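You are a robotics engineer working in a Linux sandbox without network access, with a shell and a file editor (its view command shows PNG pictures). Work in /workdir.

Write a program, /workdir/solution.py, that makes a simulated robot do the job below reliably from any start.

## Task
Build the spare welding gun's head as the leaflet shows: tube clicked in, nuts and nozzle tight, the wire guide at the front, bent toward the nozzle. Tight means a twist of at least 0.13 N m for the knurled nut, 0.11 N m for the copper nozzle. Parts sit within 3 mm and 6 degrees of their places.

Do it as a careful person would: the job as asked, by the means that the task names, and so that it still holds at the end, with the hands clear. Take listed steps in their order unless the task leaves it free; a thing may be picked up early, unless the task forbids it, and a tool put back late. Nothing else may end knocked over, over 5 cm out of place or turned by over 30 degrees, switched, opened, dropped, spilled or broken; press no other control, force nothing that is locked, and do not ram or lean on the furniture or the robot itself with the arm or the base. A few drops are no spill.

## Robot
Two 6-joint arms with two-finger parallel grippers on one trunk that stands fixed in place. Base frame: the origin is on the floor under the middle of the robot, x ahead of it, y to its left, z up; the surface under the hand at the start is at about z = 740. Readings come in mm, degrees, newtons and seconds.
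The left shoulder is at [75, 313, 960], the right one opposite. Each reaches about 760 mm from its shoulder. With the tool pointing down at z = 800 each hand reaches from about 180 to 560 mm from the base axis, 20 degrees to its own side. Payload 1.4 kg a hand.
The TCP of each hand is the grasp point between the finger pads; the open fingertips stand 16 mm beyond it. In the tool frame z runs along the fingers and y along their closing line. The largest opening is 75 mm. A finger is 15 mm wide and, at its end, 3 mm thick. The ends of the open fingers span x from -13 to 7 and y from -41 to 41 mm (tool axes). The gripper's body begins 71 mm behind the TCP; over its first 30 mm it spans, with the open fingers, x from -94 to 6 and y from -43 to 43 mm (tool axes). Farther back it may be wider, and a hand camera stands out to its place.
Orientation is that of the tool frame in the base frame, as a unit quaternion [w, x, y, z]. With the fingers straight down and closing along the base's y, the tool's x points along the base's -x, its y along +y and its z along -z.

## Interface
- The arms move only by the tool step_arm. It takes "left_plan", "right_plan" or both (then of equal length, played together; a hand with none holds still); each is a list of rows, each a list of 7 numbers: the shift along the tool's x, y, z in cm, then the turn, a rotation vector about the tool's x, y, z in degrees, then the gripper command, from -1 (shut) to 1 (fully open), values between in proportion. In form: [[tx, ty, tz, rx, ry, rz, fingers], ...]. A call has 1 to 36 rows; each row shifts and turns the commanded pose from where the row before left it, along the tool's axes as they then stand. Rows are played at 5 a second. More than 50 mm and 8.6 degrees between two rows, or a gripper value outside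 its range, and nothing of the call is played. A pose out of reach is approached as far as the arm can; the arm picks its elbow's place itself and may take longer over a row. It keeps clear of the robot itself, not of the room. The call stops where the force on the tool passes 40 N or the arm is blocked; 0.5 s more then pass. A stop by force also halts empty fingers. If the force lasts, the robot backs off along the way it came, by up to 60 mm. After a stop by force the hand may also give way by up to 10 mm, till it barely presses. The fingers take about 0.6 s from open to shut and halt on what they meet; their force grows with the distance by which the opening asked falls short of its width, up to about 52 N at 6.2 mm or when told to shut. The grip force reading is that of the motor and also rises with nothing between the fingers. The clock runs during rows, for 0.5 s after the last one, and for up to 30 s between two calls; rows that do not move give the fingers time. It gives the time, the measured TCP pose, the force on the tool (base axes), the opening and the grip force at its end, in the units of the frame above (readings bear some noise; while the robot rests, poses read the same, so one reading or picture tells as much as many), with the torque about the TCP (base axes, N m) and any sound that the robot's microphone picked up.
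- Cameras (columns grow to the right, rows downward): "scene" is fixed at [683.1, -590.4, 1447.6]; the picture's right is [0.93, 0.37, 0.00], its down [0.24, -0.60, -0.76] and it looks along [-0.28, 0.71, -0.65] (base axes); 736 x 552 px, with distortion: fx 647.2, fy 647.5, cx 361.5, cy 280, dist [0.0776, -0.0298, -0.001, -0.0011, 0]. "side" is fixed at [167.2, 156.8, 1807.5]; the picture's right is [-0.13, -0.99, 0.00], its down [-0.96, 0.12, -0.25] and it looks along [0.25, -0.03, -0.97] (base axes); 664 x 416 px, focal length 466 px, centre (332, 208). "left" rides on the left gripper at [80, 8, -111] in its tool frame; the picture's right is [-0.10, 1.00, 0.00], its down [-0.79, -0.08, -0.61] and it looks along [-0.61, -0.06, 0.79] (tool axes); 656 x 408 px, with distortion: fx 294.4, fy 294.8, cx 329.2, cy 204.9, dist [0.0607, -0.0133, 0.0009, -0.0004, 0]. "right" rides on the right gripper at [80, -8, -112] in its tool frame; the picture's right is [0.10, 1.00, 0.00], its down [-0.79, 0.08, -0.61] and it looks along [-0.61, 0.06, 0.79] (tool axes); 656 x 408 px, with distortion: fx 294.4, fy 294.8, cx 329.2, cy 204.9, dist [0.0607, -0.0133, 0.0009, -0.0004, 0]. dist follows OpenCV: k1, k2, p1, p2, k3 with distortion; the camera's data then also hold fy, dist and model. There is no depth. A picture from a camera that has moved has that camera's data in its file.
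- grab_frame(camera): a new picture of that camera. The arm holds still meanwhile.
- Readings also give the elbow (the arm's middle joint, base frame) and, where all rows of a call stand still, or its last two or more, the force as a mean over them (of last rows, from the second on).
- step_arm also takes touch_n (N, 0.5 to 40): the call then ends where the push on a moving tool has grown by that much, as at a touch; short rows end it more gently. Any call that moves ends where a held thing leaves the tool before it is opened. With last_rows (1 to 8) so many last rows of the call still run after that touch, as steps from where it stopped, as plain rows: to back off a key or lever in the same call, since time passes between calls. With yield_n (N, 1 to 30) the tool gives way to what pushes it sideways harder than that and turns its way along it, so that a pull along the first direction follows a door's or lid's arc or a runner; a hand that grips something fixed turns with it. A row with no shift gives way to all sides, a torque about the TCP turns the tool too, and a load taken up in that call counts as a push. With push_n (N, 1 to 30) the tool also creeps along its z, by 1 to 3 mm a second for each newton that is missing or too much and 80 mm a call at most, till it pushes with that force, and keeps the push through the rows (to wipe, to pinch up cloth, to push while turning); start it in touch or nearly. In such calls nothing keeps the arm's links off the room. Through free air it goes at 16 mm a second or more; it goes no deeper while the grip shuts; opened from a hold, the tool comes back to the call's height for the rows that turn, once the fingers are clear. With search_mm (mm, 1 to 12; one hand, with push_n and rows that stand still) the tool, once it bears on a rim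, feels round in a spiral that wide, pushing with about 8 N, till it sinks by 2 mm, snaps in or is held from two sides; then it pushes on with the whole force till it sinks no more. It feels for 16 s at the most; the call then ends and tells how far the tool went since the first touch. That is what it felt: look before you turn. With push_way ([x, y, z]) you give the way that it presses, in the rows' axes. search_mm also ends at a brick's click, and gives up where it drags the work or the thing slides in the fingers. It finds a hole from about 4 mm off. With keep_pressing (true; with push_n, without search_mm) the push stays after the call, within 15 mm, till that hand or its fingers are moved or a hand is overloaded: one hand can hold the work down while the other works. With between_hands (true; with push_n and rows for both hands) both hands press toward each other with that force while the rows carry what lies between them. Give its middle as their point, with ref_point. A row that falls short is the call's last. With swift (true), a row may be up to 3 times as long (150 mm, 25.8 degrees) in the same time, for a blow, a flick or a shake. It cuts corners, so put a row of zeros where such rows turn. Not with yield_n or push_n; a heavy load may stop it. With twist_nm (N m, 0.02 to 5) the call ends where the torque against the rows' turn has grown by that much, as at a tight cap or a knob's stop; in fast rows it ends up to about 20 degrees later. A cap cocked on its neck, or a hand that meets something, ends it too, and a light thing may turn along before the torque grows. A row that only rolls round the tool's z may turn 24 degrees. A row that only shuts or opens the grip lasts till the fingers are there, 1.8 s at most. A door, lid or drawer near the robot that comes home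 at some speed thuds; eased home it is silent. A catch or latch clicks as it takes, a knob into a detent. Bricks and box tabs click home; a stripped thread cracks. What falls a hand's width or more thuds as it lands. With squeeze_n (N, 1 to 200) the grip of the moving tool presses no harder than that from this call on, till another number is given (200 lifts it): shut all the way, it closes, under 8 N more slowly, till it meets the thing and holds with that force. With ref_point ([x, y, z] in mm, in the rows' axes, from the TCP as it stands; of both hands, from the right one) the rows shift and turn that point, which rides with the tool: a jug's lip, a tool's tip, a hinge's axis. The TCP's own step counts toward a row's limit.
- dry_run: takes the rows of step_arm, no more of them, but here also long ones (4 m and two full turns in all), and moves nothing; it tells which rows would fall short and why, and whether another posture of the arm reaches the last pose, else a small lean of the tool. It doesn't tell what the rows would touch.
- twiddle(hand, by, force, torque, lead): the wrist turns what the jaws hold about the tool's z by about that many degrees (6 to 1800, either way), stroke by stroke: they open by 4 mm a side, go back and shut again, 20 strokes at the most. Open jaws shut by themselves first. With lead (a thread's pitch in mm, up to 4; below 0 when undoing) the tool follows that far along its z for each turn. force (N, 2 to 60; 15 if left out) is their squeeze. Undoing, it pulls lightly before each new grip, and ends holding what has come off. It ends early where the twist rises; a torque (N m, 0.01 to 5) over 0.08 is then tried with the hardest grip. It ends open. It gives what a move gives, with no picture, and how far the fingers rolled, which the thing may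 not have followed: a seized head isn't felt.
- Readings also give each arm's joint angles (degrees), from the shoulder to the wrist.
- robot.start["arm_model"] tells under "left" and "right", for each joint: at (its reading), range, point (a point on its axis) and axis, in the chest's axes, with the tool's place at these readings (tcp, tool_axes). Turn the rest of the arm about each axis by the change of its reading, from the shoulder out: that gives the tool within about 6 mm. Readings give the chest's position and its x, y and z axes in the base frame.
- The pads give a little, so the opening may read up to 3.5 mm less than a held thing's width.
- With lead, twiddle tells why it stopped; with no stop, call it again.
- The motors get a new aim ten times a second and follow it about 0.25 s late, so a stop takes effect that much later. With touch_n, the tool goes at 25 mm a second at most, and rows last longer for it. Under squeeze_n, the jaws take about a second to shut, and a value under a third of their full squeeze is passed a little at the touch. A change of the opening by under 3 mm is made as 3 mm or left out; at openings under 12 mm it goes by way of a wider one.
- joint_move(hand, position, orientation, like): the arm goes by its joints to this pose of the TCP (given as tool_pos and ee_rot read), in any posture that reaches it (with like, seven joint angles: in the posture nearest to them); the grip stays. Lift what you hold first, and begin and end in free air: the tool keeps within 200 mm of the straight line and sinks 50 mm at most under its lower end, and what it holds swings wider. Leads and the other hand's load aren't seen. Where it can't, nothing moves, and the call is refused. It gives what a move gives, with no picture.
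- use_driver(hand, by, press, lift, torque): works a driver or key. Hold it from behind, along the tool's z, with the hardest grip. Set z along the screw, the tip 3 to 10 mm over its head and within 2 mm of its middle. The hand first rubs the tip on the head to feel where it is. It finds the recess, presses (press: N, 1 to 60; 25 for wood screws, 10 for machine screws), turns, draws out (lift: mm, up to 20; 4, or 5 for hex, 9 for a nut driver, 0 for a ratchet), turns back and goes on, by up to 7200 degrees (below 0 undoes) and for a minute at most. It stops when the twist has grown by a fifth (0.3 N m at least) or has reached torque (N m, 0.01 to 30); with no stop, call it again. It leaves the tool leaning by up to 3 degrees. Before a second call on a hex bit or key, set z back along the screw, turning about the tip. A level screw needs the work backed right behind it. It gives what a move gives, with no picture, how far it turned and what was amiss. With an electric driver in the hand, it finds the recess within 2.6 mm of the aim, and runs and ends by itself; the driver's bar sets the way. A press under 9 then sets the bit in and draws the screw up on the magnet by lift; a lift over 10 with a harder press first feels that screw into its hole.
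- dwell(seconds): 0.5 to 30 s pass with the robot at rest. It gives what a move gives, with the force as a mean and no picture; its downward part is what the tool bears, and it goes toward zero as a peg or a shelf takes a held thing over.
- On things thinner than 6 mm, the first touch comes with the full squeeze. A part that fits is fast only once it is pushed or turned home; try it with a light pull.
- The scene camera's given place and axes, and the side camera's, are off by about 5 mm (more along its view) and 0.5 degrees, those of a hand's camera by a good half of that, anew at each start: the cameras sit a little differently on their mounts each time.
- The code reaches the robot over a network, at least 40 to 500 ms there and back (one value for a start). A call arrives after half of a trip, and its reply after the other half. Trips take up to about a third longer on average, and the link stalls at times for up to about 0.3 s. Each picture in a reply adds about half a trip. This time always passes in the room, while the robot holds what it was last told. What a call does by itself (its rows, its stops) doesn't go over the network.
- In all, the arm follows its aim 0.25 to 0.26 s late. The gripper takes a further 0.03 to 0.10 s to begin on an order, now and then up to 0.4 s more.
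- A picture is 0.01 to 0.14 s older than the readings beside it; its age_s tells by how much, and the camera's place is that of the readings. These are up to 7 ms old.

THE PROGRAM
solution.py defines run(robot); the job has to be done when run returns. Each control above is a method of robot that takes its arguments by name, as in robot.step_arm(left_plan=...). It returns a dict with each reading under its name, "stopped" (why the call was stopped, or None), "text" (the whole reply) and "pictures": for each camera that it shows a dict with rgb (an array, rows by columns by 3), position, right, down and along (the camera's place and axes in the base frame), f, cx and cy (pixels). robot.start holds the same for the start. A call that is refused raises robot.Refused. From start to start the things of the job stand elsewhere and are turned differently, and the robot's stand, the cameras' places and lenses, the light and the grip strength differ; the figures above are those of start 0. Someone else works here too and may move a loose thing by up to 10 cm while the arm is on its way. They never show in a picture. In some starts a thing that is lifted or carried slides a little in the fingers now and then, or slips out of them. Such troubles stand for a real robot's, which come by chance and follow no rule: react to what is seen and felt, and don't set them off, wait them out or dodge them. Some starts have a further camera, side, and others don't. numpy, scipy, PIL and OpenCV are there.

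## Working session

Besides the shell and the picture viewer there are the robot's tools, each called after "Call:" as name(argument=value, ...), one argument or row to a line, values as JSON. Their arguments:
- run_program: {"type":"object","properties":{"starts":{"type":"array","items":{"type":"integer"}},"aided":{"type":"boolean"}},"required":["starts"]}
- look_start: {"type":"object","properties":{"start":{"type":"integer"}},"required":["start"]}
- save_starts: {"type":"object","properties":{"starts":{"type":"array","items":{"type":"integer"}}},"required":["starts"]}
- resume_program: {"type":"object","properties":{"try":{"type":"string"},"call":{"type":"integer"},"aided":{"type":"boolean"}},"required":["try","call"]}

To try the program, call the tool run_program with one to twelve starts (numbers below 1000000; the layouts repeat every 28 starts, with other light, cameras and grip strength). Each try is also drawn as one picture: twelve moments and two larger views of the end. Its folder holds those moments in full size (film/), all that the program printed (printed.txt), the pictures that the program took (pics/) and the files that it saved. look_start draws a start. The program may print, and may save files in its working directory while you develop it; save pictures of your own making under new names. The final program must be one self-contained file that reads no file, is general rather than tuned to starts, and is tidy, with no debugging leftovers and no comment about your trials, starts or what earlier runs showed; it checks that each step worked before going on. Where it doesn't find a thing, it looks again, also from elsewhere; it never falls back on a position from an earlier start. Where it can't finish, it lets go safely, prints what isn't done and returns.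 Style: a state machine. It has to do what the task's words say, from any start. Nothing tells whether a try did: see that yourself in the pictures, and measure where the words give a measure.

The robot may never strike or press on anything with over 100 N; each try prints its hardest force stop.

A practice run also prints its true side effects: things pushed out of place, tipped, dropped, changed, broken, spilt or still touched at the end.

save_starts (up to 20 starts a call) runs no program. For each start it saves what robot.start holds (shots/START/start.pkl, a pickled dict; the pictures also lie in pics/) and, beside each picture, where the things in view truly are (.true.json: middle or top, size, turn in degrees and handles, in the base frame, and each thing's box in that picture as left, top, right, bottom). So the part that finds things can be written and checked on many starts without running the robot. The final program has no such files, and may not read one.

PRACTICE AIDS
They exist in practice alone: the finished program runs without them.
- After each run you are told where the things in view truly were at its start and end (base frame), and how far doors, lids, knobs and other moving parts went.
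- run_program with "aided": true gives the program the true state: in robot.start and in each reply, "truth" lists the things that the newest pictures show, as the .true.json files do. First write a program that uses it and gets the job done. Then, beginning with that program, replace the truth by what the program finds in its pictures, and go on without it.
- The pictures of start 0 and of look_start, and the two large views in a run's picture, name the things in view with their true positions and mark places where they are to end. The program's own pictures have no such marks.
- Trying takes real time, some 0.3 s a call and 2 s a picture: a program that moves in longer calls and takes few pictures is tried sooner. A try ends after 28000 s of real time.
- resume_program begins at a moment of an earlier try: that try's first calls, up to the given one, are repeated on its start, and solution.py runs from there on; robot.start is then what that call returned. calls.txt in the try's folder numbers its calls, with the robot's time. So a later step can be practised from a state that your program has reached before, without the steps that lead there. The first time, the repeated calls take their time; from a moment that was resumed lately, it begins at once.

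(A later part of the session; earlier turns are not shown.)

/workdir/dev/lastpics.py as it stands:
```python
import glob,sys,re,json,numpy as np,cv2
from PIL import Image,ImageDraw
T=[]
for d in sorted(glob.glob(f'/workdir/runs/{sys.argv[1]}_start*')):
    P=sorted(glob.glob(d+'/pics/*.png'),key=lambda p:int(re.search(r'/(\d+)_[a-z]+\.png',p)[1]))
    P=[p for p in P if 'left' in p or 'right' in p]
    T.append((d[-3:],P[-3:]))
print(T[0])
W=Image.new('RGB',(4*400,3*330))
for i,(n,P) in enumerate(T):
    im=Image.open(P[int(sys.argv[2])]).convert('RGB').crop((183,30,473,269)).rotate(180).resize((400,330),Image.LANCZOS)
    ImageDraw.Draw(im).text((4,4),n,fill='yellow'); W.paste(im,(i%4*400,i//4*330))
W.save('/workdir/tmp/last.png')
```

Call:
run_program(
  starts=[440,443,444,446,447,449,452,456,459,461,463,464],
)

```text
start 440: the program ran to its end; ended at 1313 s after 604 calls; force stops 0; side effects: none; picture: runs/058_start440/film.png
truly, at the start (base frame, mm): collimator lens middle [329.0, 85.0, 746.0], turned 111.0 degrees; focus lens middle [453.0, 62.0, 746.0], turned -158.0 degrees; seal frame middle [612.0, -147.0, 744.0], turned 77.0 degrees; cover glass middle [422.0, 194.0, 746.0], turned 125.0 degrees; front plate middle [554.0, 142.0, 752.0], turned -103.0 degrees; guide arm middle [599.0, -52.0, 746.0], turned -23.0 degrees; wire guide middle [561.0, -332.0, 800.0], turned -90.0 degrees; knurled nut middle [285.0, -123.0, 750.0], turned -11.0 degrees; knurled nut middle [397.0, -55.0, 750.0], turned 23.0 degrees; scale tube middle [483.0, -332.0, 783.0], turned -90.0 degrees; copper nozzle middle [357.0, -196.0, 758.0], turned -56.0 degrees
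truly, at the end (base frame, mm): collimator lens middle [498.0, -83.0, 828.0], turned 90.0 degrees; focus lens middle [498.0, -83.0, 840.0], turned -90.0 degrees; seal frame middle [498.0, -82.0, 850.0], turned 90.0 degrees; cover glass middle [498.0, -83.0, 861.0], turned 90.0 degrees; front plate middle [498.0, -83.0, 879.0], turned -90.0 degrees; guide arm middle [482.0, -83.0, 885.0], turned -90.0 degrees; wire guide middle [470.0, -84.0, 925.0], turned -90.0 degrees; knurled nut middle [498.0, -108.0, 889.0], turned 135.0 degrees; knurled nut middle [498.0, -56.0, 889.0], turned -40.0 degrees; scale tube middle [498.0, -83.0, 908.0], turned -123.0 degrees; copper nozzle middle [498.0, -83.0, 954.0], turned -147.0 degrees
The collimator lens is in its place.
The focus lens is in its place.
The seal frame is in its place.
The cover glass is in its place.
The front plate is in its place.
The knurled nut is in its place.
The knurled nut is in its place.
The scale tube is in its place.
The guide arm is in its place.
The copper nozzle is in its place.
Trouble: the wire guide slipped out of the fingers.
The wire guide is in its place.

start 443: the program ran to its end; ended at 1409 s after 578 calls; force stops 0; side effects: none; picture: runs/058_start443/film.png
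truly, at the start (base frame, mm): collimator lens middle [508.0, 150.0, 746.0], turned -86.0 degrees; focus lens middle [299.0, 159.0, 746.0], turned 78.0 degrees; seal frame middle [621.0, 166.0, 744.0], turned 133.0 degrees; cover glass middle [508.0, 276.0, 746.0], turned 12.0 degrees; front plate middle [628.0, 0.0, 752.0], turned -7.0 degrees; guide arm middle [422.0, 154.0, 746.0], turned -52.0 degrees; wire guide middle [561.0, -232.0, 800.0], turned -90.0 degrees; knurled nut middle [341.0, -66.0, 750.0], turned -95.0 degrees; knurled nut middle [396.0, 46.0, 750.0], turned -30.0 degrees; scale tube middle [483.0, -232.0, 783.0], turned -90.0 degrees; copper nozzle middle [406.0, -208.0, 749.0], turned -135.0 degrees; blue work t-shirt middle [496.0, -609.0, 777.0], its own corners (two of the hem, then the upper outer ends) [[397.0, -649.0, 742.0], [490.0, -575.0, 743.0], [405.0, -495.0, 741.0], [448.0, -665.0, 741.0]], the middle of its top edge [603.0, -506.0, 742.0], 14% lying open
truly, at the end (base frame, mm): collimator lens middle [498.0, 17.0, 828.0], turned -90.0 degrees; focus lens middle [498.0, 17.0, 840.0], turned 90.0 degrees; seal frame middle [498.0, 17.0, 850.0], turned 90.0 degrees; cover glass middle [498.0, 17.0, 861.0], turned -90.0 degrees; front plate middle [498.0, 18.0, 879.0], turned -90.0 degrees; guide arm middle [482.0, 17.0, 885.0], turned -90.0 degrees; wire guide middle [470.0, 17.0, 925.0], turned -91.0 degrees; knurled nut middle [498.0, 44.0, 889.0], turned -76.0 degrees; knurled nut middle [498.0, -8.0, 889.0], turned -10.0 degrees; scale tube middle [498.0, 18.0, 908.0], turned -6.0 degrees; copper nozzle middle [498.0, 18.0, 954.0], turned 128.0 degrees; blue work t-shirt middle [496.0, -609.0, 777.0], its own corners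 (two of the hem, then the upper outer ends) [[397.0, -649.0, 742.0], [490.0, -575.0, 743.0], [405.0, -495.0, 741.0], [448.0, -665.0, 741.0]], the middle of its top edge [603.0, -506.0, 742.0], 14% lying open
The collimator lens is in its place.
Trouble: the focus lens is not where it was.
The focus lens is in its place.
The seal frame is in its place.
The cover glass is in its place.
The front plate is in its place.
The knurled nut is in its place.
The knurled nut is in its place.
The scale tube is in its place.
The guide arm is in its place.
The copper nozzle is in its place.
The wire guide is in its place.

start 444: the program ran to its end; ended at 1274 s after 605 calls; force stops 0; side effects: none; picture: runs/058_start444/film.png
truly, at the start (base frame, mm): collimator lens middle [637.0, -126.0, 746.0], turned 97.0 degrees; focus lens middle [398.0, -236.0, 746.0], turned -138.0 degrees; seal frame middle [389.0, 72.0, 744.0], turned 25.0 degrees; cover glass middle [535.0, 131.0, 746.0], turned -81.0 degrees; front plate middle [440.0, 198.0, 752.0], turned 147.0 degrees; guide arm middle [329.0, -361.0, 746.0], turned -8.0 degrees; wire guide middle [561.0, -332.0, 800.0], turned -90.0 degrees; knurled nut middle [411.0, -106.0, 750.0], turned -128.0 degrees; knurled nut middle [352.0, -110.0, 750.0], turned -127.0 degrees; scale tube middle [483.0, -332.0, 783.0], turned -90.0 degrees; copper nozzle middle [381.0, -355.0, 749.0], turned -149.0 degrees
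truly, at the end (base frame, mm): collimator lens middle [498.0, -83.0, 828.0], turned 90.0 degrees; focus lens middle [498.0, -82.0, 840.0], turned -90.0 degrees; seal frame middle [498.0, -82.0, 850.0], turned 90.0 degrees; cover glass middle [498.0, -82.0, 861.0], turned -90.0 degrees; front plate middle [498.0, -83.0, 879.0], turned -90.0 degrees; guide arm middle [482.0, -83.0, 885.0], turned -90.0 degrees; wire guide middle [470.0, -83.0, 925.0], turned -90.0 degrees; knurled nut middle [498.0, -108.0, 889.0], turned 3.0 degrees; knurled nut middle [498.0, -56.0, 889.0], turned 164.0 degrees; scale tube middle [498.0, -83.0, 908.0], turned -131.0 degrees; copper nozzle middle [498.0, -83.0, 954.0], turned 145.0 degrees; blue work t-shirt middle [496.0, -709.0, 777.0], its own corners (two of the hem, then the upper outer ends) [[397.0, -749.0, 742.0], [490.0, -675.0, 743.0], [405.0, -595.0, 741.0], [448.0, -765.0, 741.0]], the middle of its top edge [603.0, -606.0, 742.0], 14% lying open
The collimator lens is in its place.
The focus lens is in its place.
Trouble: the seal frame is not between the fingers.
The seal frame is in its place.
The cover glass is in its place.
The front plate is in its place.
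The knurled nut is in its place.
The knurled nut is in its place.
The scale tube is in its place.
The guide arm is in its place.
The copper nozzle is in its place.
The wire guide is in its place.

start 446: the program ran to its end; ended at 1299 s after 578 calls; force stops 0; side effects: none; picture: runs/058_start446/film.png
truly, at the start (base frame, mm): collimator lens middle [400.0, 161.0, 746.0], turned -103.0 degrees; focus lens middle [577.0, 235.0, 746.0], turned -90.0 degrees; seal frame middle [308.0, 145.0, 744.0], turned 137.0 degrees; cover glass middle [602.0, 45.0, 746.0], turned -74.0 degrees; front plate middle [402.0, 265.0, 752.0], turned -41.0 degrees; guide arm middle [607.0, -81.0, 746.0], turned -93.0 degrees; wire guide middle [561.0, -282.0, 800.0], turned -90.0 degrees; knurled nut middle [381.0, -43.0, 750.0], turned -87.0 degrees; knurled nut middle [380.0, -106.0, 750.0], turned -135.0 degrees; scale tube middle [483.0, -282.0, 783.0], turned -90.0 degrees; copper nozzle middle [441.0, -195.0, 749.0], turned -16.0 degrees
truly, at the end (base frame, mm): collimator lens middle [498.0, -32.0, 828.0], turned -90.0 degrees; focus lens middle [498.0, -32.0, 840.0], turned -90.0 degrees; seal frame middle [498.0, -33.0, 850.0], turned 90.0 degrees; cover glass middle [498.0, -33.0, 861.0], turned -90.0 degrees; front plate middle [498.0, -33.0, 879.0], turned -90.0 degrees; guide arm middle [482.0, -33.0, 885.0], turned -90.0 degrees; wire guide middle [469.0, -33.0, 925.0], turned -89.0 degrees; knurled nut middle [498.0, -58.0, 889.0], turned -13.0 degrees; knurled nut middle [498.0, -6.0, 889.0], turned -55.0 degrees; scale tube middle [498.0, -33.0, 908.0], turned -134.0 degrees; copper nozzle middle [498.0, -33.0, 954.0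], turned 142.0 degrees; blue work t-shirt middle [496.0, -659.0, 777.0], its own corners (two of the hem, then the upper outer ends) [[397.0, -699.0, 742.0], [490.0, -625.0, 743.0], [405.0, -545.0, 741.0], [448.0, -715.0, 741.0]], the middle of its top edge [603.0, -556.0, 742.0], 14% lying open
The collimator lens is in its place.
The focus lens is in its place.
The seal frame is in its place.
The cover glass is in its place.
The front plate is in its place.
The knurled nut is in its place.
The knurled nut is in its place.
The scale tube is in its place.
The guide arm is in its place.
The copper nozzle is in its place.
The wire guide is in its place.

start 447: the program ran to its end; ended at 1299 s after 594 calls; force stops 0; side effects: none; picture: runs/058_start447/film.png
truly, at the start (base frame, mm): collimator lens middle [605.0, 145.0, 746.0], turned 119.0 degrees; focus lens middle [580.0, 259.0, 746.0], turned -153.0 degrees; seal frame middle [302.0, -45.0, 744.0], turned 122.0 degrees; cover glass middle [511.0, 397.0, 746.0], turned 92.0 degrees; front plate middle [347.0, 232.0, 752.0], turned 156.0 degrees; guide arm middle [456.0, -147.0, 746.0], turned 19.0 degrees; wire guide middle [561.0, -232.0, 800.0], turned -90.0 degrees; knurled nut middle [427.0, 111.0, 750.0], turned -33.0 degrees; knurled nut middle [350.0, -135.0, 750.0], turned 53.0 degrees; scale tube middle [483.0, -232.0, 783.0], turned -90.0 degrees; copper nozzle middle [306.0, -234.0, 749.0], turned 106.0 degrees; blue work t-shirt middle [496.0, -609.0, 777.0], its own corners (two of the hem, then the upper outer ends) [[397.0, -649.0, 742.0], [490.0, -575.0, 743.0], [405.0, -495.0, 741.0], [448.0, -665.0, 741.0]], the middle of its top edge [603.0, -506.0, 742.0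], 14% lying open
truly, at the end (base frame, mm): collimator lens middle [498.0, 18.0, 828.0], turned 90.0 degrees; focus lens middle [498.0, 17.0, 840.0], turned 90.0 degrees; seal frame middle [498.0, 17.0, 850.0], turned 90.0 degrees; cover glass middle [498.0, 17.0, 861.0], turned -90.0 degrees; front plate middle [498.0, 18.0, 879.0], turned 90.0 degrees; guide arm middle [482.0, 17.0, 885.0], turned -90.0 degrees; wire guide middle [470.0, 17.0, 924.0], turned -91.0 degrees; knurled nut middle [498.0, 44.0, 889.0], turned -23.0 degrees; knurled nut middle [498.0, -8.0, 889.0], turned 21.0 degrees; scale tube middle [498.0, 18.0, 908.0], turned -22.0 degrees; copper nozzle middle [498.0, 18.0, 954.0], turned -171.0 degrees; blue work t-shirt middle [496.0, -609.0, 777.0], its own corners (two of the hem, then the upper outer ends) [[397.0, -649.0, 742.0], [490.0, -575.0, 743.0], [405.0, -495.0, 741.0], [448.0, -665.0, 741.0]], the middle of its top edge [603.0, -506.0, 742.0], 14% lying open
The collimator lens is in its place.
The focus lens is in its place.
The seal frame is in its place.
The cover glass is in its place.
The front plate is in its place.
The knurled nut is in its place.
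The knurled nut is in its place.
The scale tube is in its place.
The guide arm is in its place.
The copper nozzle is in its place.
The wire guide is in its place.

start 449: the program ran to its end; ended at 1442 s after 683 calls; force stops 0; side effects: none; picture: runs/058_start449/film.png
truly, at the start (base frame, mm): collimator lens middle [435.0, 195.0, 746.0], turned -94.0 degrees; focus lens middle [666.0, -38.0, 746.0], turned 112.0 degrees; seal frame middle [532.0, 402.0, 744.0], turned -131.0 degrees; cover glass middle [629.0, 257.0, 746.0], turned 87.0 degrees; front plate middle [543.0, 229.0, 752.0], turned -6.0 degrees; guide arm middle [512.0, -112.0, 746.0], turned -154.0 degrees; wire guide middle [611.0, -232.0, 800.0], turned -90.0 degrees; knurled nut middle [450.0, 61.0, 750.0], turned -111.0 degrees; knurled nut middle [446.0, -146.0, 750.0], turned -128.0 degrees; scale tube middle [533.0, -232.0, 783.0], turned -90.0 degrees; copper nozzle middle [409.0, -197.0, 758.0], turned -119.0 degrees; blue work t-shirt middle [546.0, -609.0, 777.0], its own corners (two of the hem, then the upper outer ends) [[447.0, -649.0, 742.0], [540.0, -575.0, 743.0], [455.0, -495.0, 741.0], [498.0, -665.0, 741.0]], the middle of its top edge [653.0, -506.0, 742.0], 14% lying open
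truly, at the end (base frame, mm): collimator lens middle [548.0, 18.0, 828.0], turned 90.0 degrees; focus lens middle [548.0, 17.0, 840.0], turned 91.0 degrees; seal frame middle [548.0, 17.0, 850.0], turned -90.0 degrees; cover glass middle [548.0, 18.0, 861.0], turned 90.0 degrees; front plate middle [548.0, 17.0, 879.0], turned 91.0 degrees; guide arm middle [532.0, 17.0, 885.0], turned -89.0 degrees; wire guide middle [519.0, 17.0, 924.0], turned -89.0 degrees; knurled nut middle [548.0, -8.0, 889.0], turned -142.0 degrees; knurled nut middle [548.0, 44.0, 889.0], turned -149.0 degrees; scale tube middle [548.0, 17.0, 908.0], turned -136.0 degrees; copper nozzle middle [548.0, 17.0, 954.0], turned 171.0 degrees; blue work t-shirt middle [546.0, -609.0, 777.0], its own corners (two of the hem, then the upper outer ends) [[447.0, -649.0, 742.0], [540.0, -575.0, 743.0], [455.0, -495.0, 741.0], [498.0, -665.0, 741.0]], the middle of its top edge [653.0, -506.0, 742.0], 14% lying open
Trouble: the collimator lens is not between the fingers.
The collimator lens is in its place.
The focus lens is in its place.
The seal frame is in its place.
The cover glass is in its place.
The front plate is in its place.
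Trouble: the knurled nut is not between the fingers.
The knurled nut is in its place.
The knurled nut is in its place.
The scale tube is in its place.
The guide arm is in its place.
The copper nozzle is in its place.
The wire guide is in its place.

start 452: the program ran to its end; ended at 1235 s after 573 calls; force stops 0; side effects: none; picture: runs/058_start452/film.png
truly, at the start (base frame, mm): collimator lens middle [347.0, 443.0, 746.0], turned 79.0 degrees; focus lens middle [199.0, 435.0, 746.0], turned -129.0 degrees; seal frame middle [490.0, 395.0, 744.0], turned 157.0 degrees; cover glass middle [195.0, 580.0, 746.0], turned 153.0 degrees; front plate middle [576.0, 309.0, 752.0], turned 152.0 degrees; guide arm middle [439.0, 125.0, 746.0], turned 139.0 degrees; wire guide middle [632.0, 162.0, 800.0], turned -45.0 degrees; knurled nut middle [230.0, 296.0, 750.0], turned -50.0 degrees; knurled nut middle [321.0, 257.0, 750.0], turned 81.0 degrees; scale tube middle [576.0, 107.0, 783.0], turned -45.0 degrees; copper nozzle middle [579.0, 29.0, 758.0], turned -36.0 degrees
truly, at the end (base frame, mm): collimator lens middle [411.0, 294.0, 828.0], turned -45.0 degrees; focus lens middle [410.0, 294.0, 840.0], turned 135.0 degrees; seal frame middle [410.0, 294.0, 850.0], turned 135.0 degrees; cover glass middle [410.0, 294.0, 861.0], turned -45.0 degrees; front plate middle [410.0, 295.0, 879.0], turned 135.0 degrees; guide arm middle [399.0, 283.0, 885.0], turned -45.0 degrees; wire guide middle [390.0, 274.0, 924.0], turned -44.0 degrees; knurled nut middle [392.0, 313.0, 889.0], turned -24.0 degrees; knurled nut middle [429.0, 276.0, 889.0], turned 32.0 degrees; scale tube middle [410.0, 295.0, 908.0], turned -111.0 degrees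; copper nozzle middle [410.0, 295.0, 954.0], turned -19.0 degrees; gun leaflet middle [625.0, 516.0, 873.0], turned -47.0 degrees
Trouble: the collimator lens is not where it was.
The collimator lens is in its place.
The focus lens is in its place.
The seal frame is in its place.
The cover glass is in its place.
The front plate is in its place.
The knurled nut is in its place.
The knurled nut is in its place.
The scale tube is in its place.
The guide arm is in its place.
Trouble: the copper nozzle slipped out of the fingers.
The copper nozzle is in its place.
The wire guide is in its place.

start 456: the program ran to its end; ended at 1353 s after 609 calls; force stops 0; side effects: none; picture: runs/058_start456/film.png
truly, at the start (base frame, mm): collimator lens middle [442.0, 168.0, 746.0], turned -125.0 degrees; focus lens middle [305.0, 93.0, 746.0], turned -108.0 degrees; seal frame middle [683.0, 335.0, 744.0], turned 171.0 degrees; cover glass middle [504.0, 329.0, 746.0], turned -178.0 degrees; front plate middle [562.0, 233.0, 752.0], turned 60.0 degrees; guide arm middle [622.0, 0.0, 746.0], turned -118.0 degrees; wire guide middle [561.0, -182.0, 800.0], turned -90.0 degrees; knurled nut middle [288.0, 17.0, 750.0], turned 101.0 degrees; knurled nut middle [416.0, -53.0, 750.0], turned 146.0 degrees; scale tube middle [483.0, -182.0, 783.0], turned -90.0 degrees; copper nozzle middle [377.0, -139.0, 758.0], turned -85.0 degrees; blue work t-shirt middle [496.0, -559.0, 777.0], its own corners (two of the hem, then the upper outer ends) [[397.0, -599.0, 742.0], [490.0, -525.0, 743.0], [405.0, -445.0, 741.0], [448.0, -615.0, 741.0]], the middle of its top edge [603.0, -456.0, 742.0], 14% lying open
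truly, at the end (base frame, mm): collimator lens middle [498.0, 67.0, 828.0], turned -90.0 degrees; focus lens middle [498.0, 67.0, 840.0], turned 90.0 degrees; seal frame middle [498.0, 67.0, 850.0], turned 90.0 degrees; cover glass middle [498.0, 67.0, 861.0], turned 90.0 degrees; front plate middle [498.0, 67.0, 879.0], turned -90.0 degrees; guide arm middle [482.0, 67.0, 885.0], turned -90.0 degrees; wire guide middle [470.0, 67.0, 925.0], turned -90.0 degrees; knurled nut middle [498.0, 94.0, 889.0], turned 149.0 degrees; knurled nut middle [498.0, 42.0, 889.0], turned 100.0 degrees; scale tube middle [498.0, 67.0, 908.0], turned -148.0 degrees; copper nozzle middle [498.0, 67.0, 954.0], turned -47.0 degrees; blue work t-shirt middle [496.0, -559.0, 777.0], its own corners (two of the hem, then the upper outer ends) [[397.0, -599.0, 742.0], [490.0, -525.0, 743.0], [405.0, -445.0, 741.0], [448.0, -615.0, 741.0]], the middle of its top edge [603.0, -456.0, 742.0], 14% lying open
The collimator lens is in its place.
The focus lens is in its place.
The seal frame is in its place.
The cover glass is in its place.
The front plate is in its place.
The knurled nut is in its place.
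The knurled nut is in its place.
The scale tube is in its place.
The guide arm is in its place.
The copper nozzle is in its place.
The wire guide is in its place.

start 459: the program ran to its end; ended at 1562 s after 653 calls; force stops 0; side effects: none; picture: runs/058_start459/film.png
truly, at the start (base frame, mm): collimator lens middle [653.0, -18.0, 746.0], turned 64.0 degrees; focus lens middle [568.0, 278.0, 746.0], turned 32.0 degrees; seal frame middle [355.0, 5.0, 744.0], turned 109.0 degrees; cover glass middle [447.0, 303.0, 746.0], turned 73.0 degrees; front plate middle [441.0, 147.0, 752.0], turned -169.0 degrees; guide arm middle [499.0, -72.0, 746.0], turned -125.0 degrees; wire guide middle [611.0, -182.0, 800.0], turned -90.0 degrees; knurled nut middle [532.0, 173.0, 750.0], turned -68.0 degrees; knurled nut middle [420.0, -24.0, 750.0], turned -116.0 degrees; scale tube middle [533.0, -182.0, 783.0], turned -90.0 degrees; copper nozzle middle [330.0, -111.0, 758.0], turned -102.0 degrees
truly, at the end (base frame, mm): collimator lens middle [548.0, 67.0, 828.0], turned 90.0 degrees; focus lens middle [548.0, 67.0, 840.0], turned 90.0 degrees; seal frame middle [548.0, 67.0, 850.0], turned 90.0 degrees; cover glass middle [548.0, 67.0, 861.0], turned 90.0 degrees; front plate middle [548.0, 67.0, 879.0], turned -90.0 degrees; guide arm middle [532.0, 68.0, 885.0], turned -89.0 degrees; wire guide middle [520.0, 68.0, 925.0], turned -88.0 degrees; knurled nut middle [548.0, 42.0, 889.0], turned -136.0 degrees; knurled nut middle [548.0, 94.0, 889.0], turned -169.0 degrees; scale tube middle [548.0, 67.0, 908.0], turned -138.0 degrees; copper nozzle middle [548.0, 67.0, 954.0], turned -114.0 degrees; blue work t-shirt middle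 [546.0, -559.0, 777.0], its own corners (two of the hem, then the upper outer ends) [[447.0, -599.0, 742.0], [540.0, -525.0, 743.0], [455.0, -445.0, 741.0], [498.0, -615.0, 741.0]], the middle of its top edge [653.0, -456.0, 742.0], 14% lying open
The collimator lens is in its place.
The focus lens is in its place.
The seal frame is in its place.
The cover glass is in its place.
The front plate is in its place.
The knurled nut is in its place.
The knurled nut is in its place.
The scale tube is in its place.
The guide arm is in its place.
The copper nozzle is in its place.
The wire guide is in its place.

start 461: the program ran to its end; ended at 1408 s after 583 calls; force stops 0; side effects: none; picture: runs/058_start461/film.png
truly, at the start (base frame, mm): collimator lens middle [627.0, 89.0, 746.0], turned -2.0 degrees; focus lens middle [485.0, 181.0, 746.0], turned -35.0 degrees; seal frame middle [629.0, -122.0, 744.0], turned -62.0 degrees; cover glass middle [442.0, 296.0, 746.0], turned -54.0 degrees; front plate middle [375.0, 396.0, 752.0], turned 105.0 degrees; guide arm middle [439.0, -304.0, 746.0], turned -33.0 degrees; wire guide middle [561.0, -232.0, 800.0], turned -90.0 degrees; knurled nut middle [312.0, 48.0, 750.0], turned -92.0 degrees; knurled nut middle [349.0, -3.0, 750.0], turned 141.0 degrees; scale tube middle [483.0, -232.0, 783.0], turned -90.0 degrees; copper nozzle middle [420.0, -180.0, 758.0], turned -112.0 degrees; blue work t-shirt middle [496.0, -609.0, 777.0], its own corners (two of the hem, then the upper outer ends) [[397.0, -649.0, 742.0], [490.0, -575.0, 743.0], [405.0, -495.0, 741.0], [448.0, -665.0, 741.0]], the middle of its top edge [603.0, -506.0, 742.0], 14% lying open
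truly, at the end (base frame, mm): collimator lens middle [498.0, 17.0, 828.0], turned -90.0 degrees; focus lens middle [498.0, 18.0, 840.0], turned -90.0 degrees; seal frame middle [498.0, 18.0, 850.0], turned 90.0 degrees; cover glass middle [498.0, 18.0, 861.0], turned 90.0 degrees; front plate middle [498.0, 17.0, 879.0], turned -90.0 degrees; guide arm middle [482.0, 17.0, 885.0], turned -90.0 degrees; wire guide middle [469.0, 17.0, 924.0], turned -89.0 degrees; knurled nut middle [498.0, -8.0, 889.0], turned 163.0 degrees; knurled nut middle [498.0, 44.0, 889.0], turned 170.0 degrees; scale tube middle [498.0, 17.0, 908.0], turned -153.0 degrees; copper nozzle middle [498.0, 17.0, 954.0], turned -24.0 degrees; blue work t-shirt middle [496.0, -609.0, 777.0], its own corners (two of the hem, then the upper outer ends) [[397.0, -649.0, 742.0], [490.0, -575.0, 743.0], [405.0, -495.0, 741.0], [448.0, -665.0, 741.0]], the middle of its top edge [603.0, -506.0, 742.0], 14% lying open
The collimator lens is in its place.
The focus lens is in its place.
The seal frame is in its place.
The cover glass is in its place.
The front plate is in its place.
The knurled nut is in its place.
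The knurled nut is in its place.
The scale tube is in its place.
The guide arm is in its place.
The copper nozzle is in its place.
The wire guide is in its place.

start 463: the program ran to its end; ended at 1355 s after 600 calls; force stops 0; side effects: none; picture: runs/058_start463/film.png
truly, at the start (base frame, mm): collimator lens middle [614.0, 137.0, 746.0], turned 175.0 degrees; focus lens middle [416.0, 412.0, 746.0], turned 67.0 degrees; seal frame middle [393.0, 197.0, 744.0], turned -130.0 degrees; cover glass middle [518.0, 264.0, 746.0], turned 67.0 degrees; front plate middle [574.0, -5.0, 752.0], turned -36.0 degrees; guide arm middle [448.0, -243.0, 746.0], turned 145.0 degrees; wire guide middle [561.0, -132.0, 800.0], turned -90.0 degrees; knurled nut middle [305.0, 71.0, 750.0], turned -107.0 degrees; knurled nut middle [347.0, -4.0, 750.0], turned -134.0 degrees; scale tube middle [483.0, -132.0, 783.0], turned -90.0 degrees; copper nozzle middle [346.0, -96.0, 758.0], turned -64.0 degrees; blue work t-shirt middle [496.0, -509.0, 777.0], its own corners (two of the hem, then the upper outer ends) [[397.0, -549.0, 742.0], [490.0, -475.0, 743.0], [405.0, -395.0, 741.0], [448.0, -565.0, 741.0]], the middle of its top edge [603.0, -406.0, 742.0], 14% lying open
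truly, at the end (base frame, mm): collimator lens middle [498.0, 117.0, 828.0], turned 90.0 degrees; focus lens middle [498.0, 117.0, 840.0], turned 90.0 degrees; seal frame middle [498.0, 117.0, 850.0], turned -90.0 degrees; cover glass middle [498.0, 117.0, 861.0], turned 90.0 degrees; front plate middle [498.0, 117.0, 879.0], turned -90.0 degrees; guide arm middle [482.0, 118.0, 885.0], turned -90.0 degrees; wire guide middle [468.0, 118.0, 924.0], turned -90.0 degrees; knurled nut middle [498.0, 92.0, 889.0], turned -78.0 degrees; knurled nut middle [498.0, 144.0, 889.0], turned -118.0 degrees; scale tube middle [498.0, 117.0, 908.0], turned -109.0 degrees; copper nozzle middle [498.0, 117.0, 954.0], turned -51.0 degrees; blue work t-shirt middle [496.0, -509.0, 777.0], its own corners (two of the hem, then the upper outer ends) [[397.0, -549.0, 742.0], [490.0, -475.0, 743.0], [405.0, -395.0, 741.0], [448.0, -565.0, 741.0]], the middle of its top edge [603.0, -406.0, 742.0], 14% lying open
The collimator lens is in its place.
The focus lens is in its place.
The seal frame is in its place.
The cover glass is in its place.
The front plate is in its place.
The knurled nut is in its place.
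The knurled nut is in its place.
The scale tube is in its place.
The guide arm is in its place.
The copper nozzle is in its place.
The wire guide is in its place.

start 464: the program ran to its end; ended at 1347 s after 608 calls; force stops 0; side effects: none; picture: runs/058_start464/film.png
truly, at the start (base frame, mm): collimator lens middle [540.0, 148.0, 746.0], turned 160.0 degrees; focus lens middle [493.0, 237.0, 746.0], turned 151.0 degrees; seal frame middle [325.0, 253.0, 744.0], turned 64.0 degrees; cover glass middle [401.0, 136.0, 746.0], turned -12.0 degrees; front plate middle [360.0, -31.0, 752.0], turned 171.0 degrees; guide arm middle [440.0, -350.0, 746.0], turned 51.0 degrees; wire guide middle [561.0, -232.0, 800.0], turned -90.0 degrees; knurled nut middle [336.0, 51.0, 750.0], turned 67.0 degrees; knurled nut middle [427.0, -196.0, 750.0], turned 155.0 degrees; scale tube middle [483.0, -232.0, 783.0], turned -90.0 degrees; copper nozzle middle [374.0, -176.0, 758.0], turned -120.0 degrees; blue work t-shirt middle [496.0, -609.0, 777.0], its own corners (two of the hem, then the upper outer ends) [[397.0, -649.0, 742.0], [490.0, -575.0, 743.0], [405.0, -495.0, 741.0], [448.0, -665.0, 741.0]], the middle of its top edge [603.0, -506.0, 742.0], 14% lying open
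truly, at the end (base frame, mm): collimator lens middle [498.0, 17.0, 828.0], turned 90.0 degrees; focus lens middle [498.0, 17.0, 840.0], turned 90.0 degrees; seal frame middle [498.0, 18.0, 850.0], turned -90.0 degrees; cover glass middle [498.0, 18.0, 861.0], turned -90.0 degrees; front plate middle [498.0, 17.0, 879.0], turned 90.0 degrees; guide arm middle [482.0, 17.0, 885.0], turned -90.0 degrees; wire guide middle [469.0, 17.0, 925.0], turned -90.0 degrees; knurled nut middle [498.0, -8.0, 889.0], turned -20.0 degrees; knurled nut middle [498.0, 44.0, 889.0], turned -112.0 degrees; scale tube middle [498.0, 17.0, 908.0], turned -19.0 degrees; copper nozzle middle [498.0, 17.0, 954.0], turned -123.0 degrees; blue work t-shirt middle [496.0, -609.0, 777.0], its own corners (two of the hem, then the upper outer ends) [[397.0, -649.0, 742.0], [490.0, -575.0, 743.0], [405.0, -495.0, 741.0], [448.0, -665.0, 741.0]], the middle of its top edge [603.0, -506.0, 742.0], 14% lying open
The collimator lens is in its place.
The focus lens is in its place.
The seal frame is in its place.
The cover glass is in its place.
The front plate is in its place.
The knurled nut is in its place.
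The knurled nut is in its place.
The scale tube is in its place.
Trouble: the guide arm is not between the fingers.
The guide arm is in its place.
The copper nozzle is in its place.
The wire guide is in its place.
```

```bash
cd /workdir; python dev/lastpics.py 058 -1 >/dev/null; cmp solution.py tmp/solution_058.py && cmp solution.py runs/058_start464/solution.py && echo "solution.py is the file that was run"; grep -n -E "open\(|pickle|truth|np\.load|imread|imwrite|TODO|debug|start ?[0-9]|trial" solution.py; grep -n -E "^(import|from) " solution.py; grep -n "print(" solution.py; sed -n 1,30p solution.py
```

```text
solution.py is the file that was run
8:import contextlib
9:import itertools
10:import math
12:import cv2
13:import numpy as np
14:from scipy.spatial import ConvexHull, cKDTree
15:from scipy.spatial.transform import Rotation
1965:            print(f"The {part.name} has not caught its thread yet.")
2074:                print(f"Trouble: {trouble}.")
2239:        print(f"The {part.name} is in its place.")
2276:            print(f"Not done: {part.name}.")
2288:                print(f"Trouble: {trouble}.")
"""Builds the welding gun's head as its leaflet shows.

Everything is planned in the gun's frame: origin on the table under the head, x toward the grip,
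y toward the back, z up (mm, degrees). The hand cameras are matched to edge models of the gun and
of the parts; each match also refines a model of the arms' errors. A state machine (class Job)
takes the parts one by one through finding, picking, fitting, fastening and checking.
"""
import contextlib
import itertools
import math

import cv2
import numpy as np
from scipy.spatial import ConvexHull, cKDTree
from scipy.spatial.transform import Rotation

# ---------------------------------------------------------------------------------------------
# Poses and arm kinematics
# ---------------------------------------------------------------------------------------------

RAD = math.pi / 180
EX, EY, EZ = np.eye(3)
HANDS = ("left", "right")
SIDE = {"left": 1, "right": -1}
JOINT_RANGE = np.array([[-148, 173], [-88, 118], [14, 175], [-88, 88], [20, 160], [-118, 118]], float)
SHOULDER = np.array([60.0, 300.0, 960.0])
UPPER_ARM, FOREARM, WRIST_LINK = 264.0, np.array([-60.0, 0.0, 245.0]), 74.0
WRIST_TO_TCP = np.array([44.0, 0.0, 166.3])
FULL_GAP = 75.0
```

View /workdir/tmp/last.png

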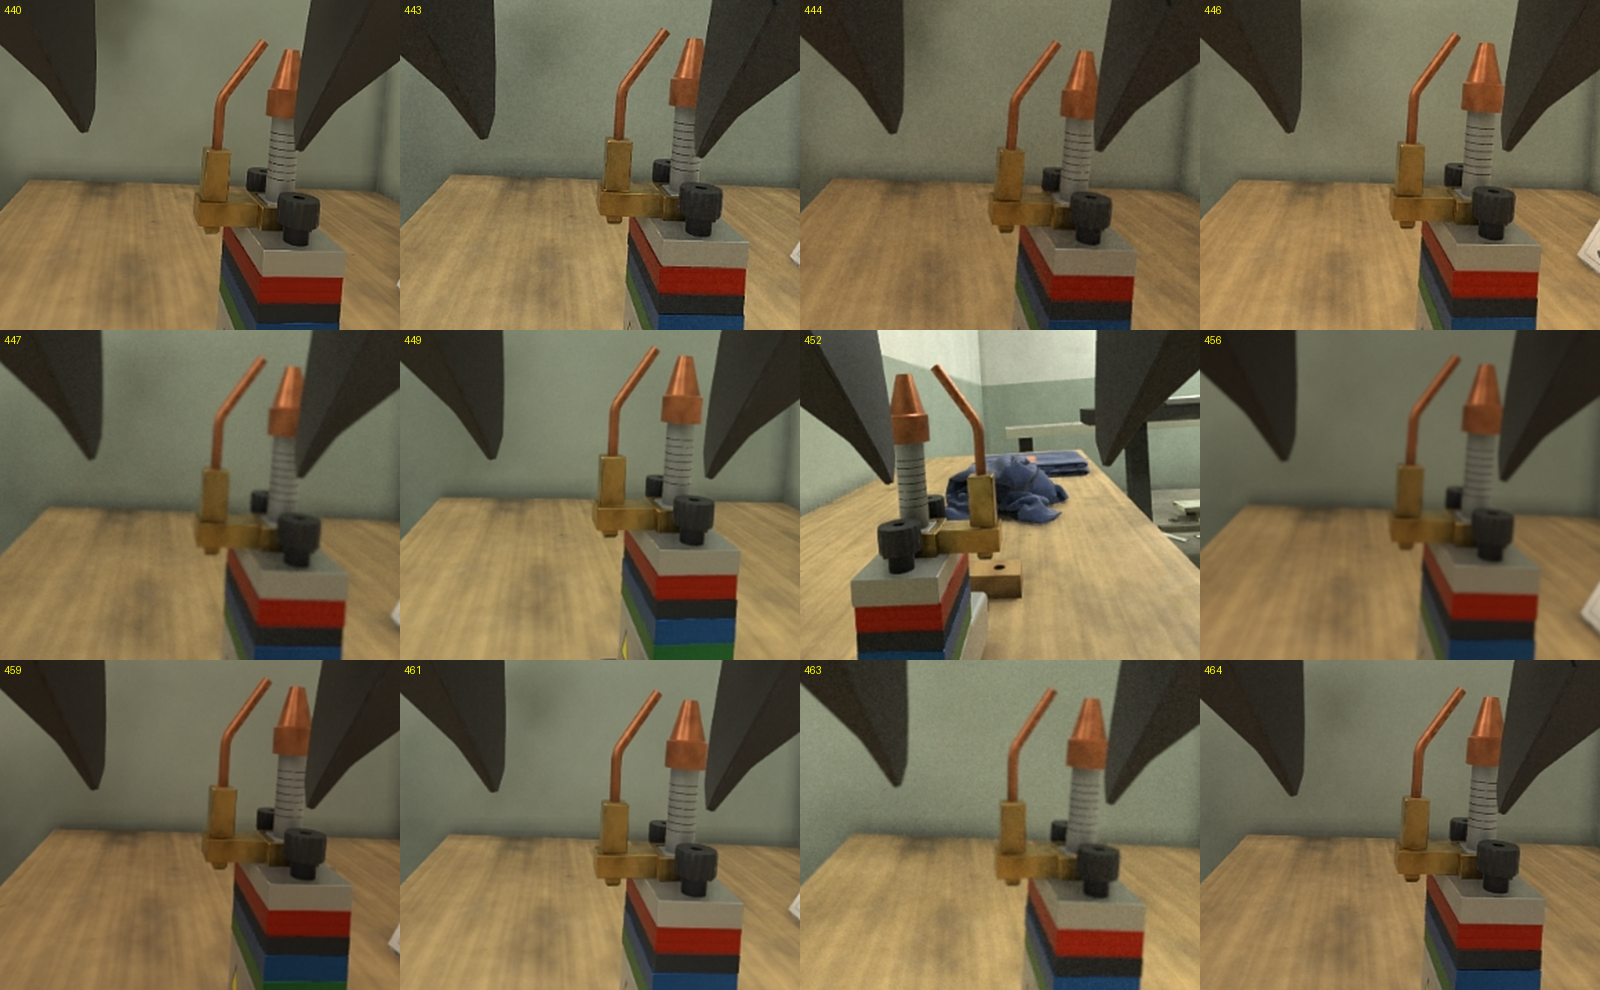

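View /workdir/runs/058_start440/film.png

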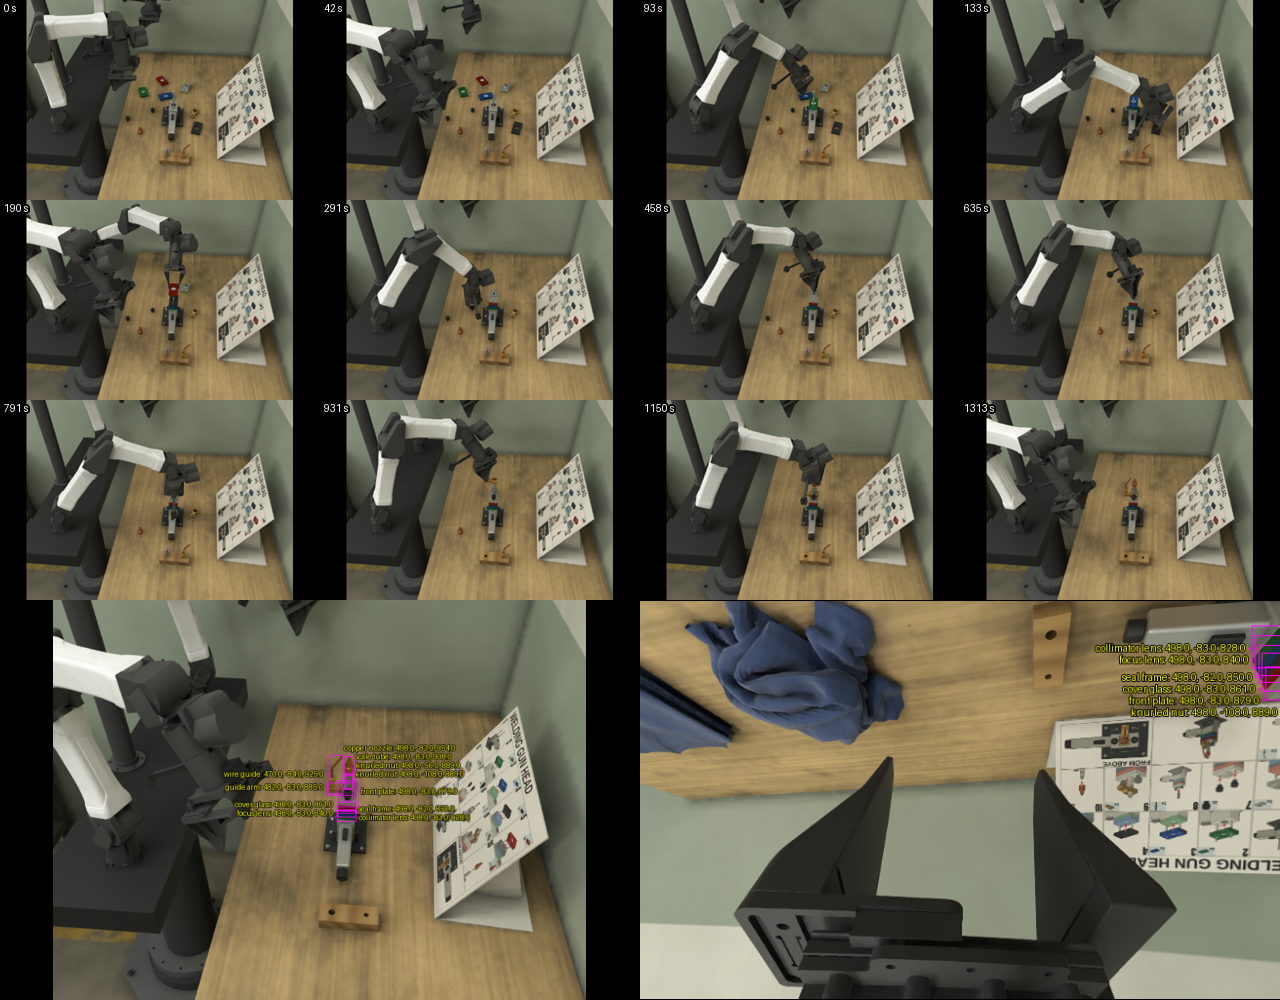

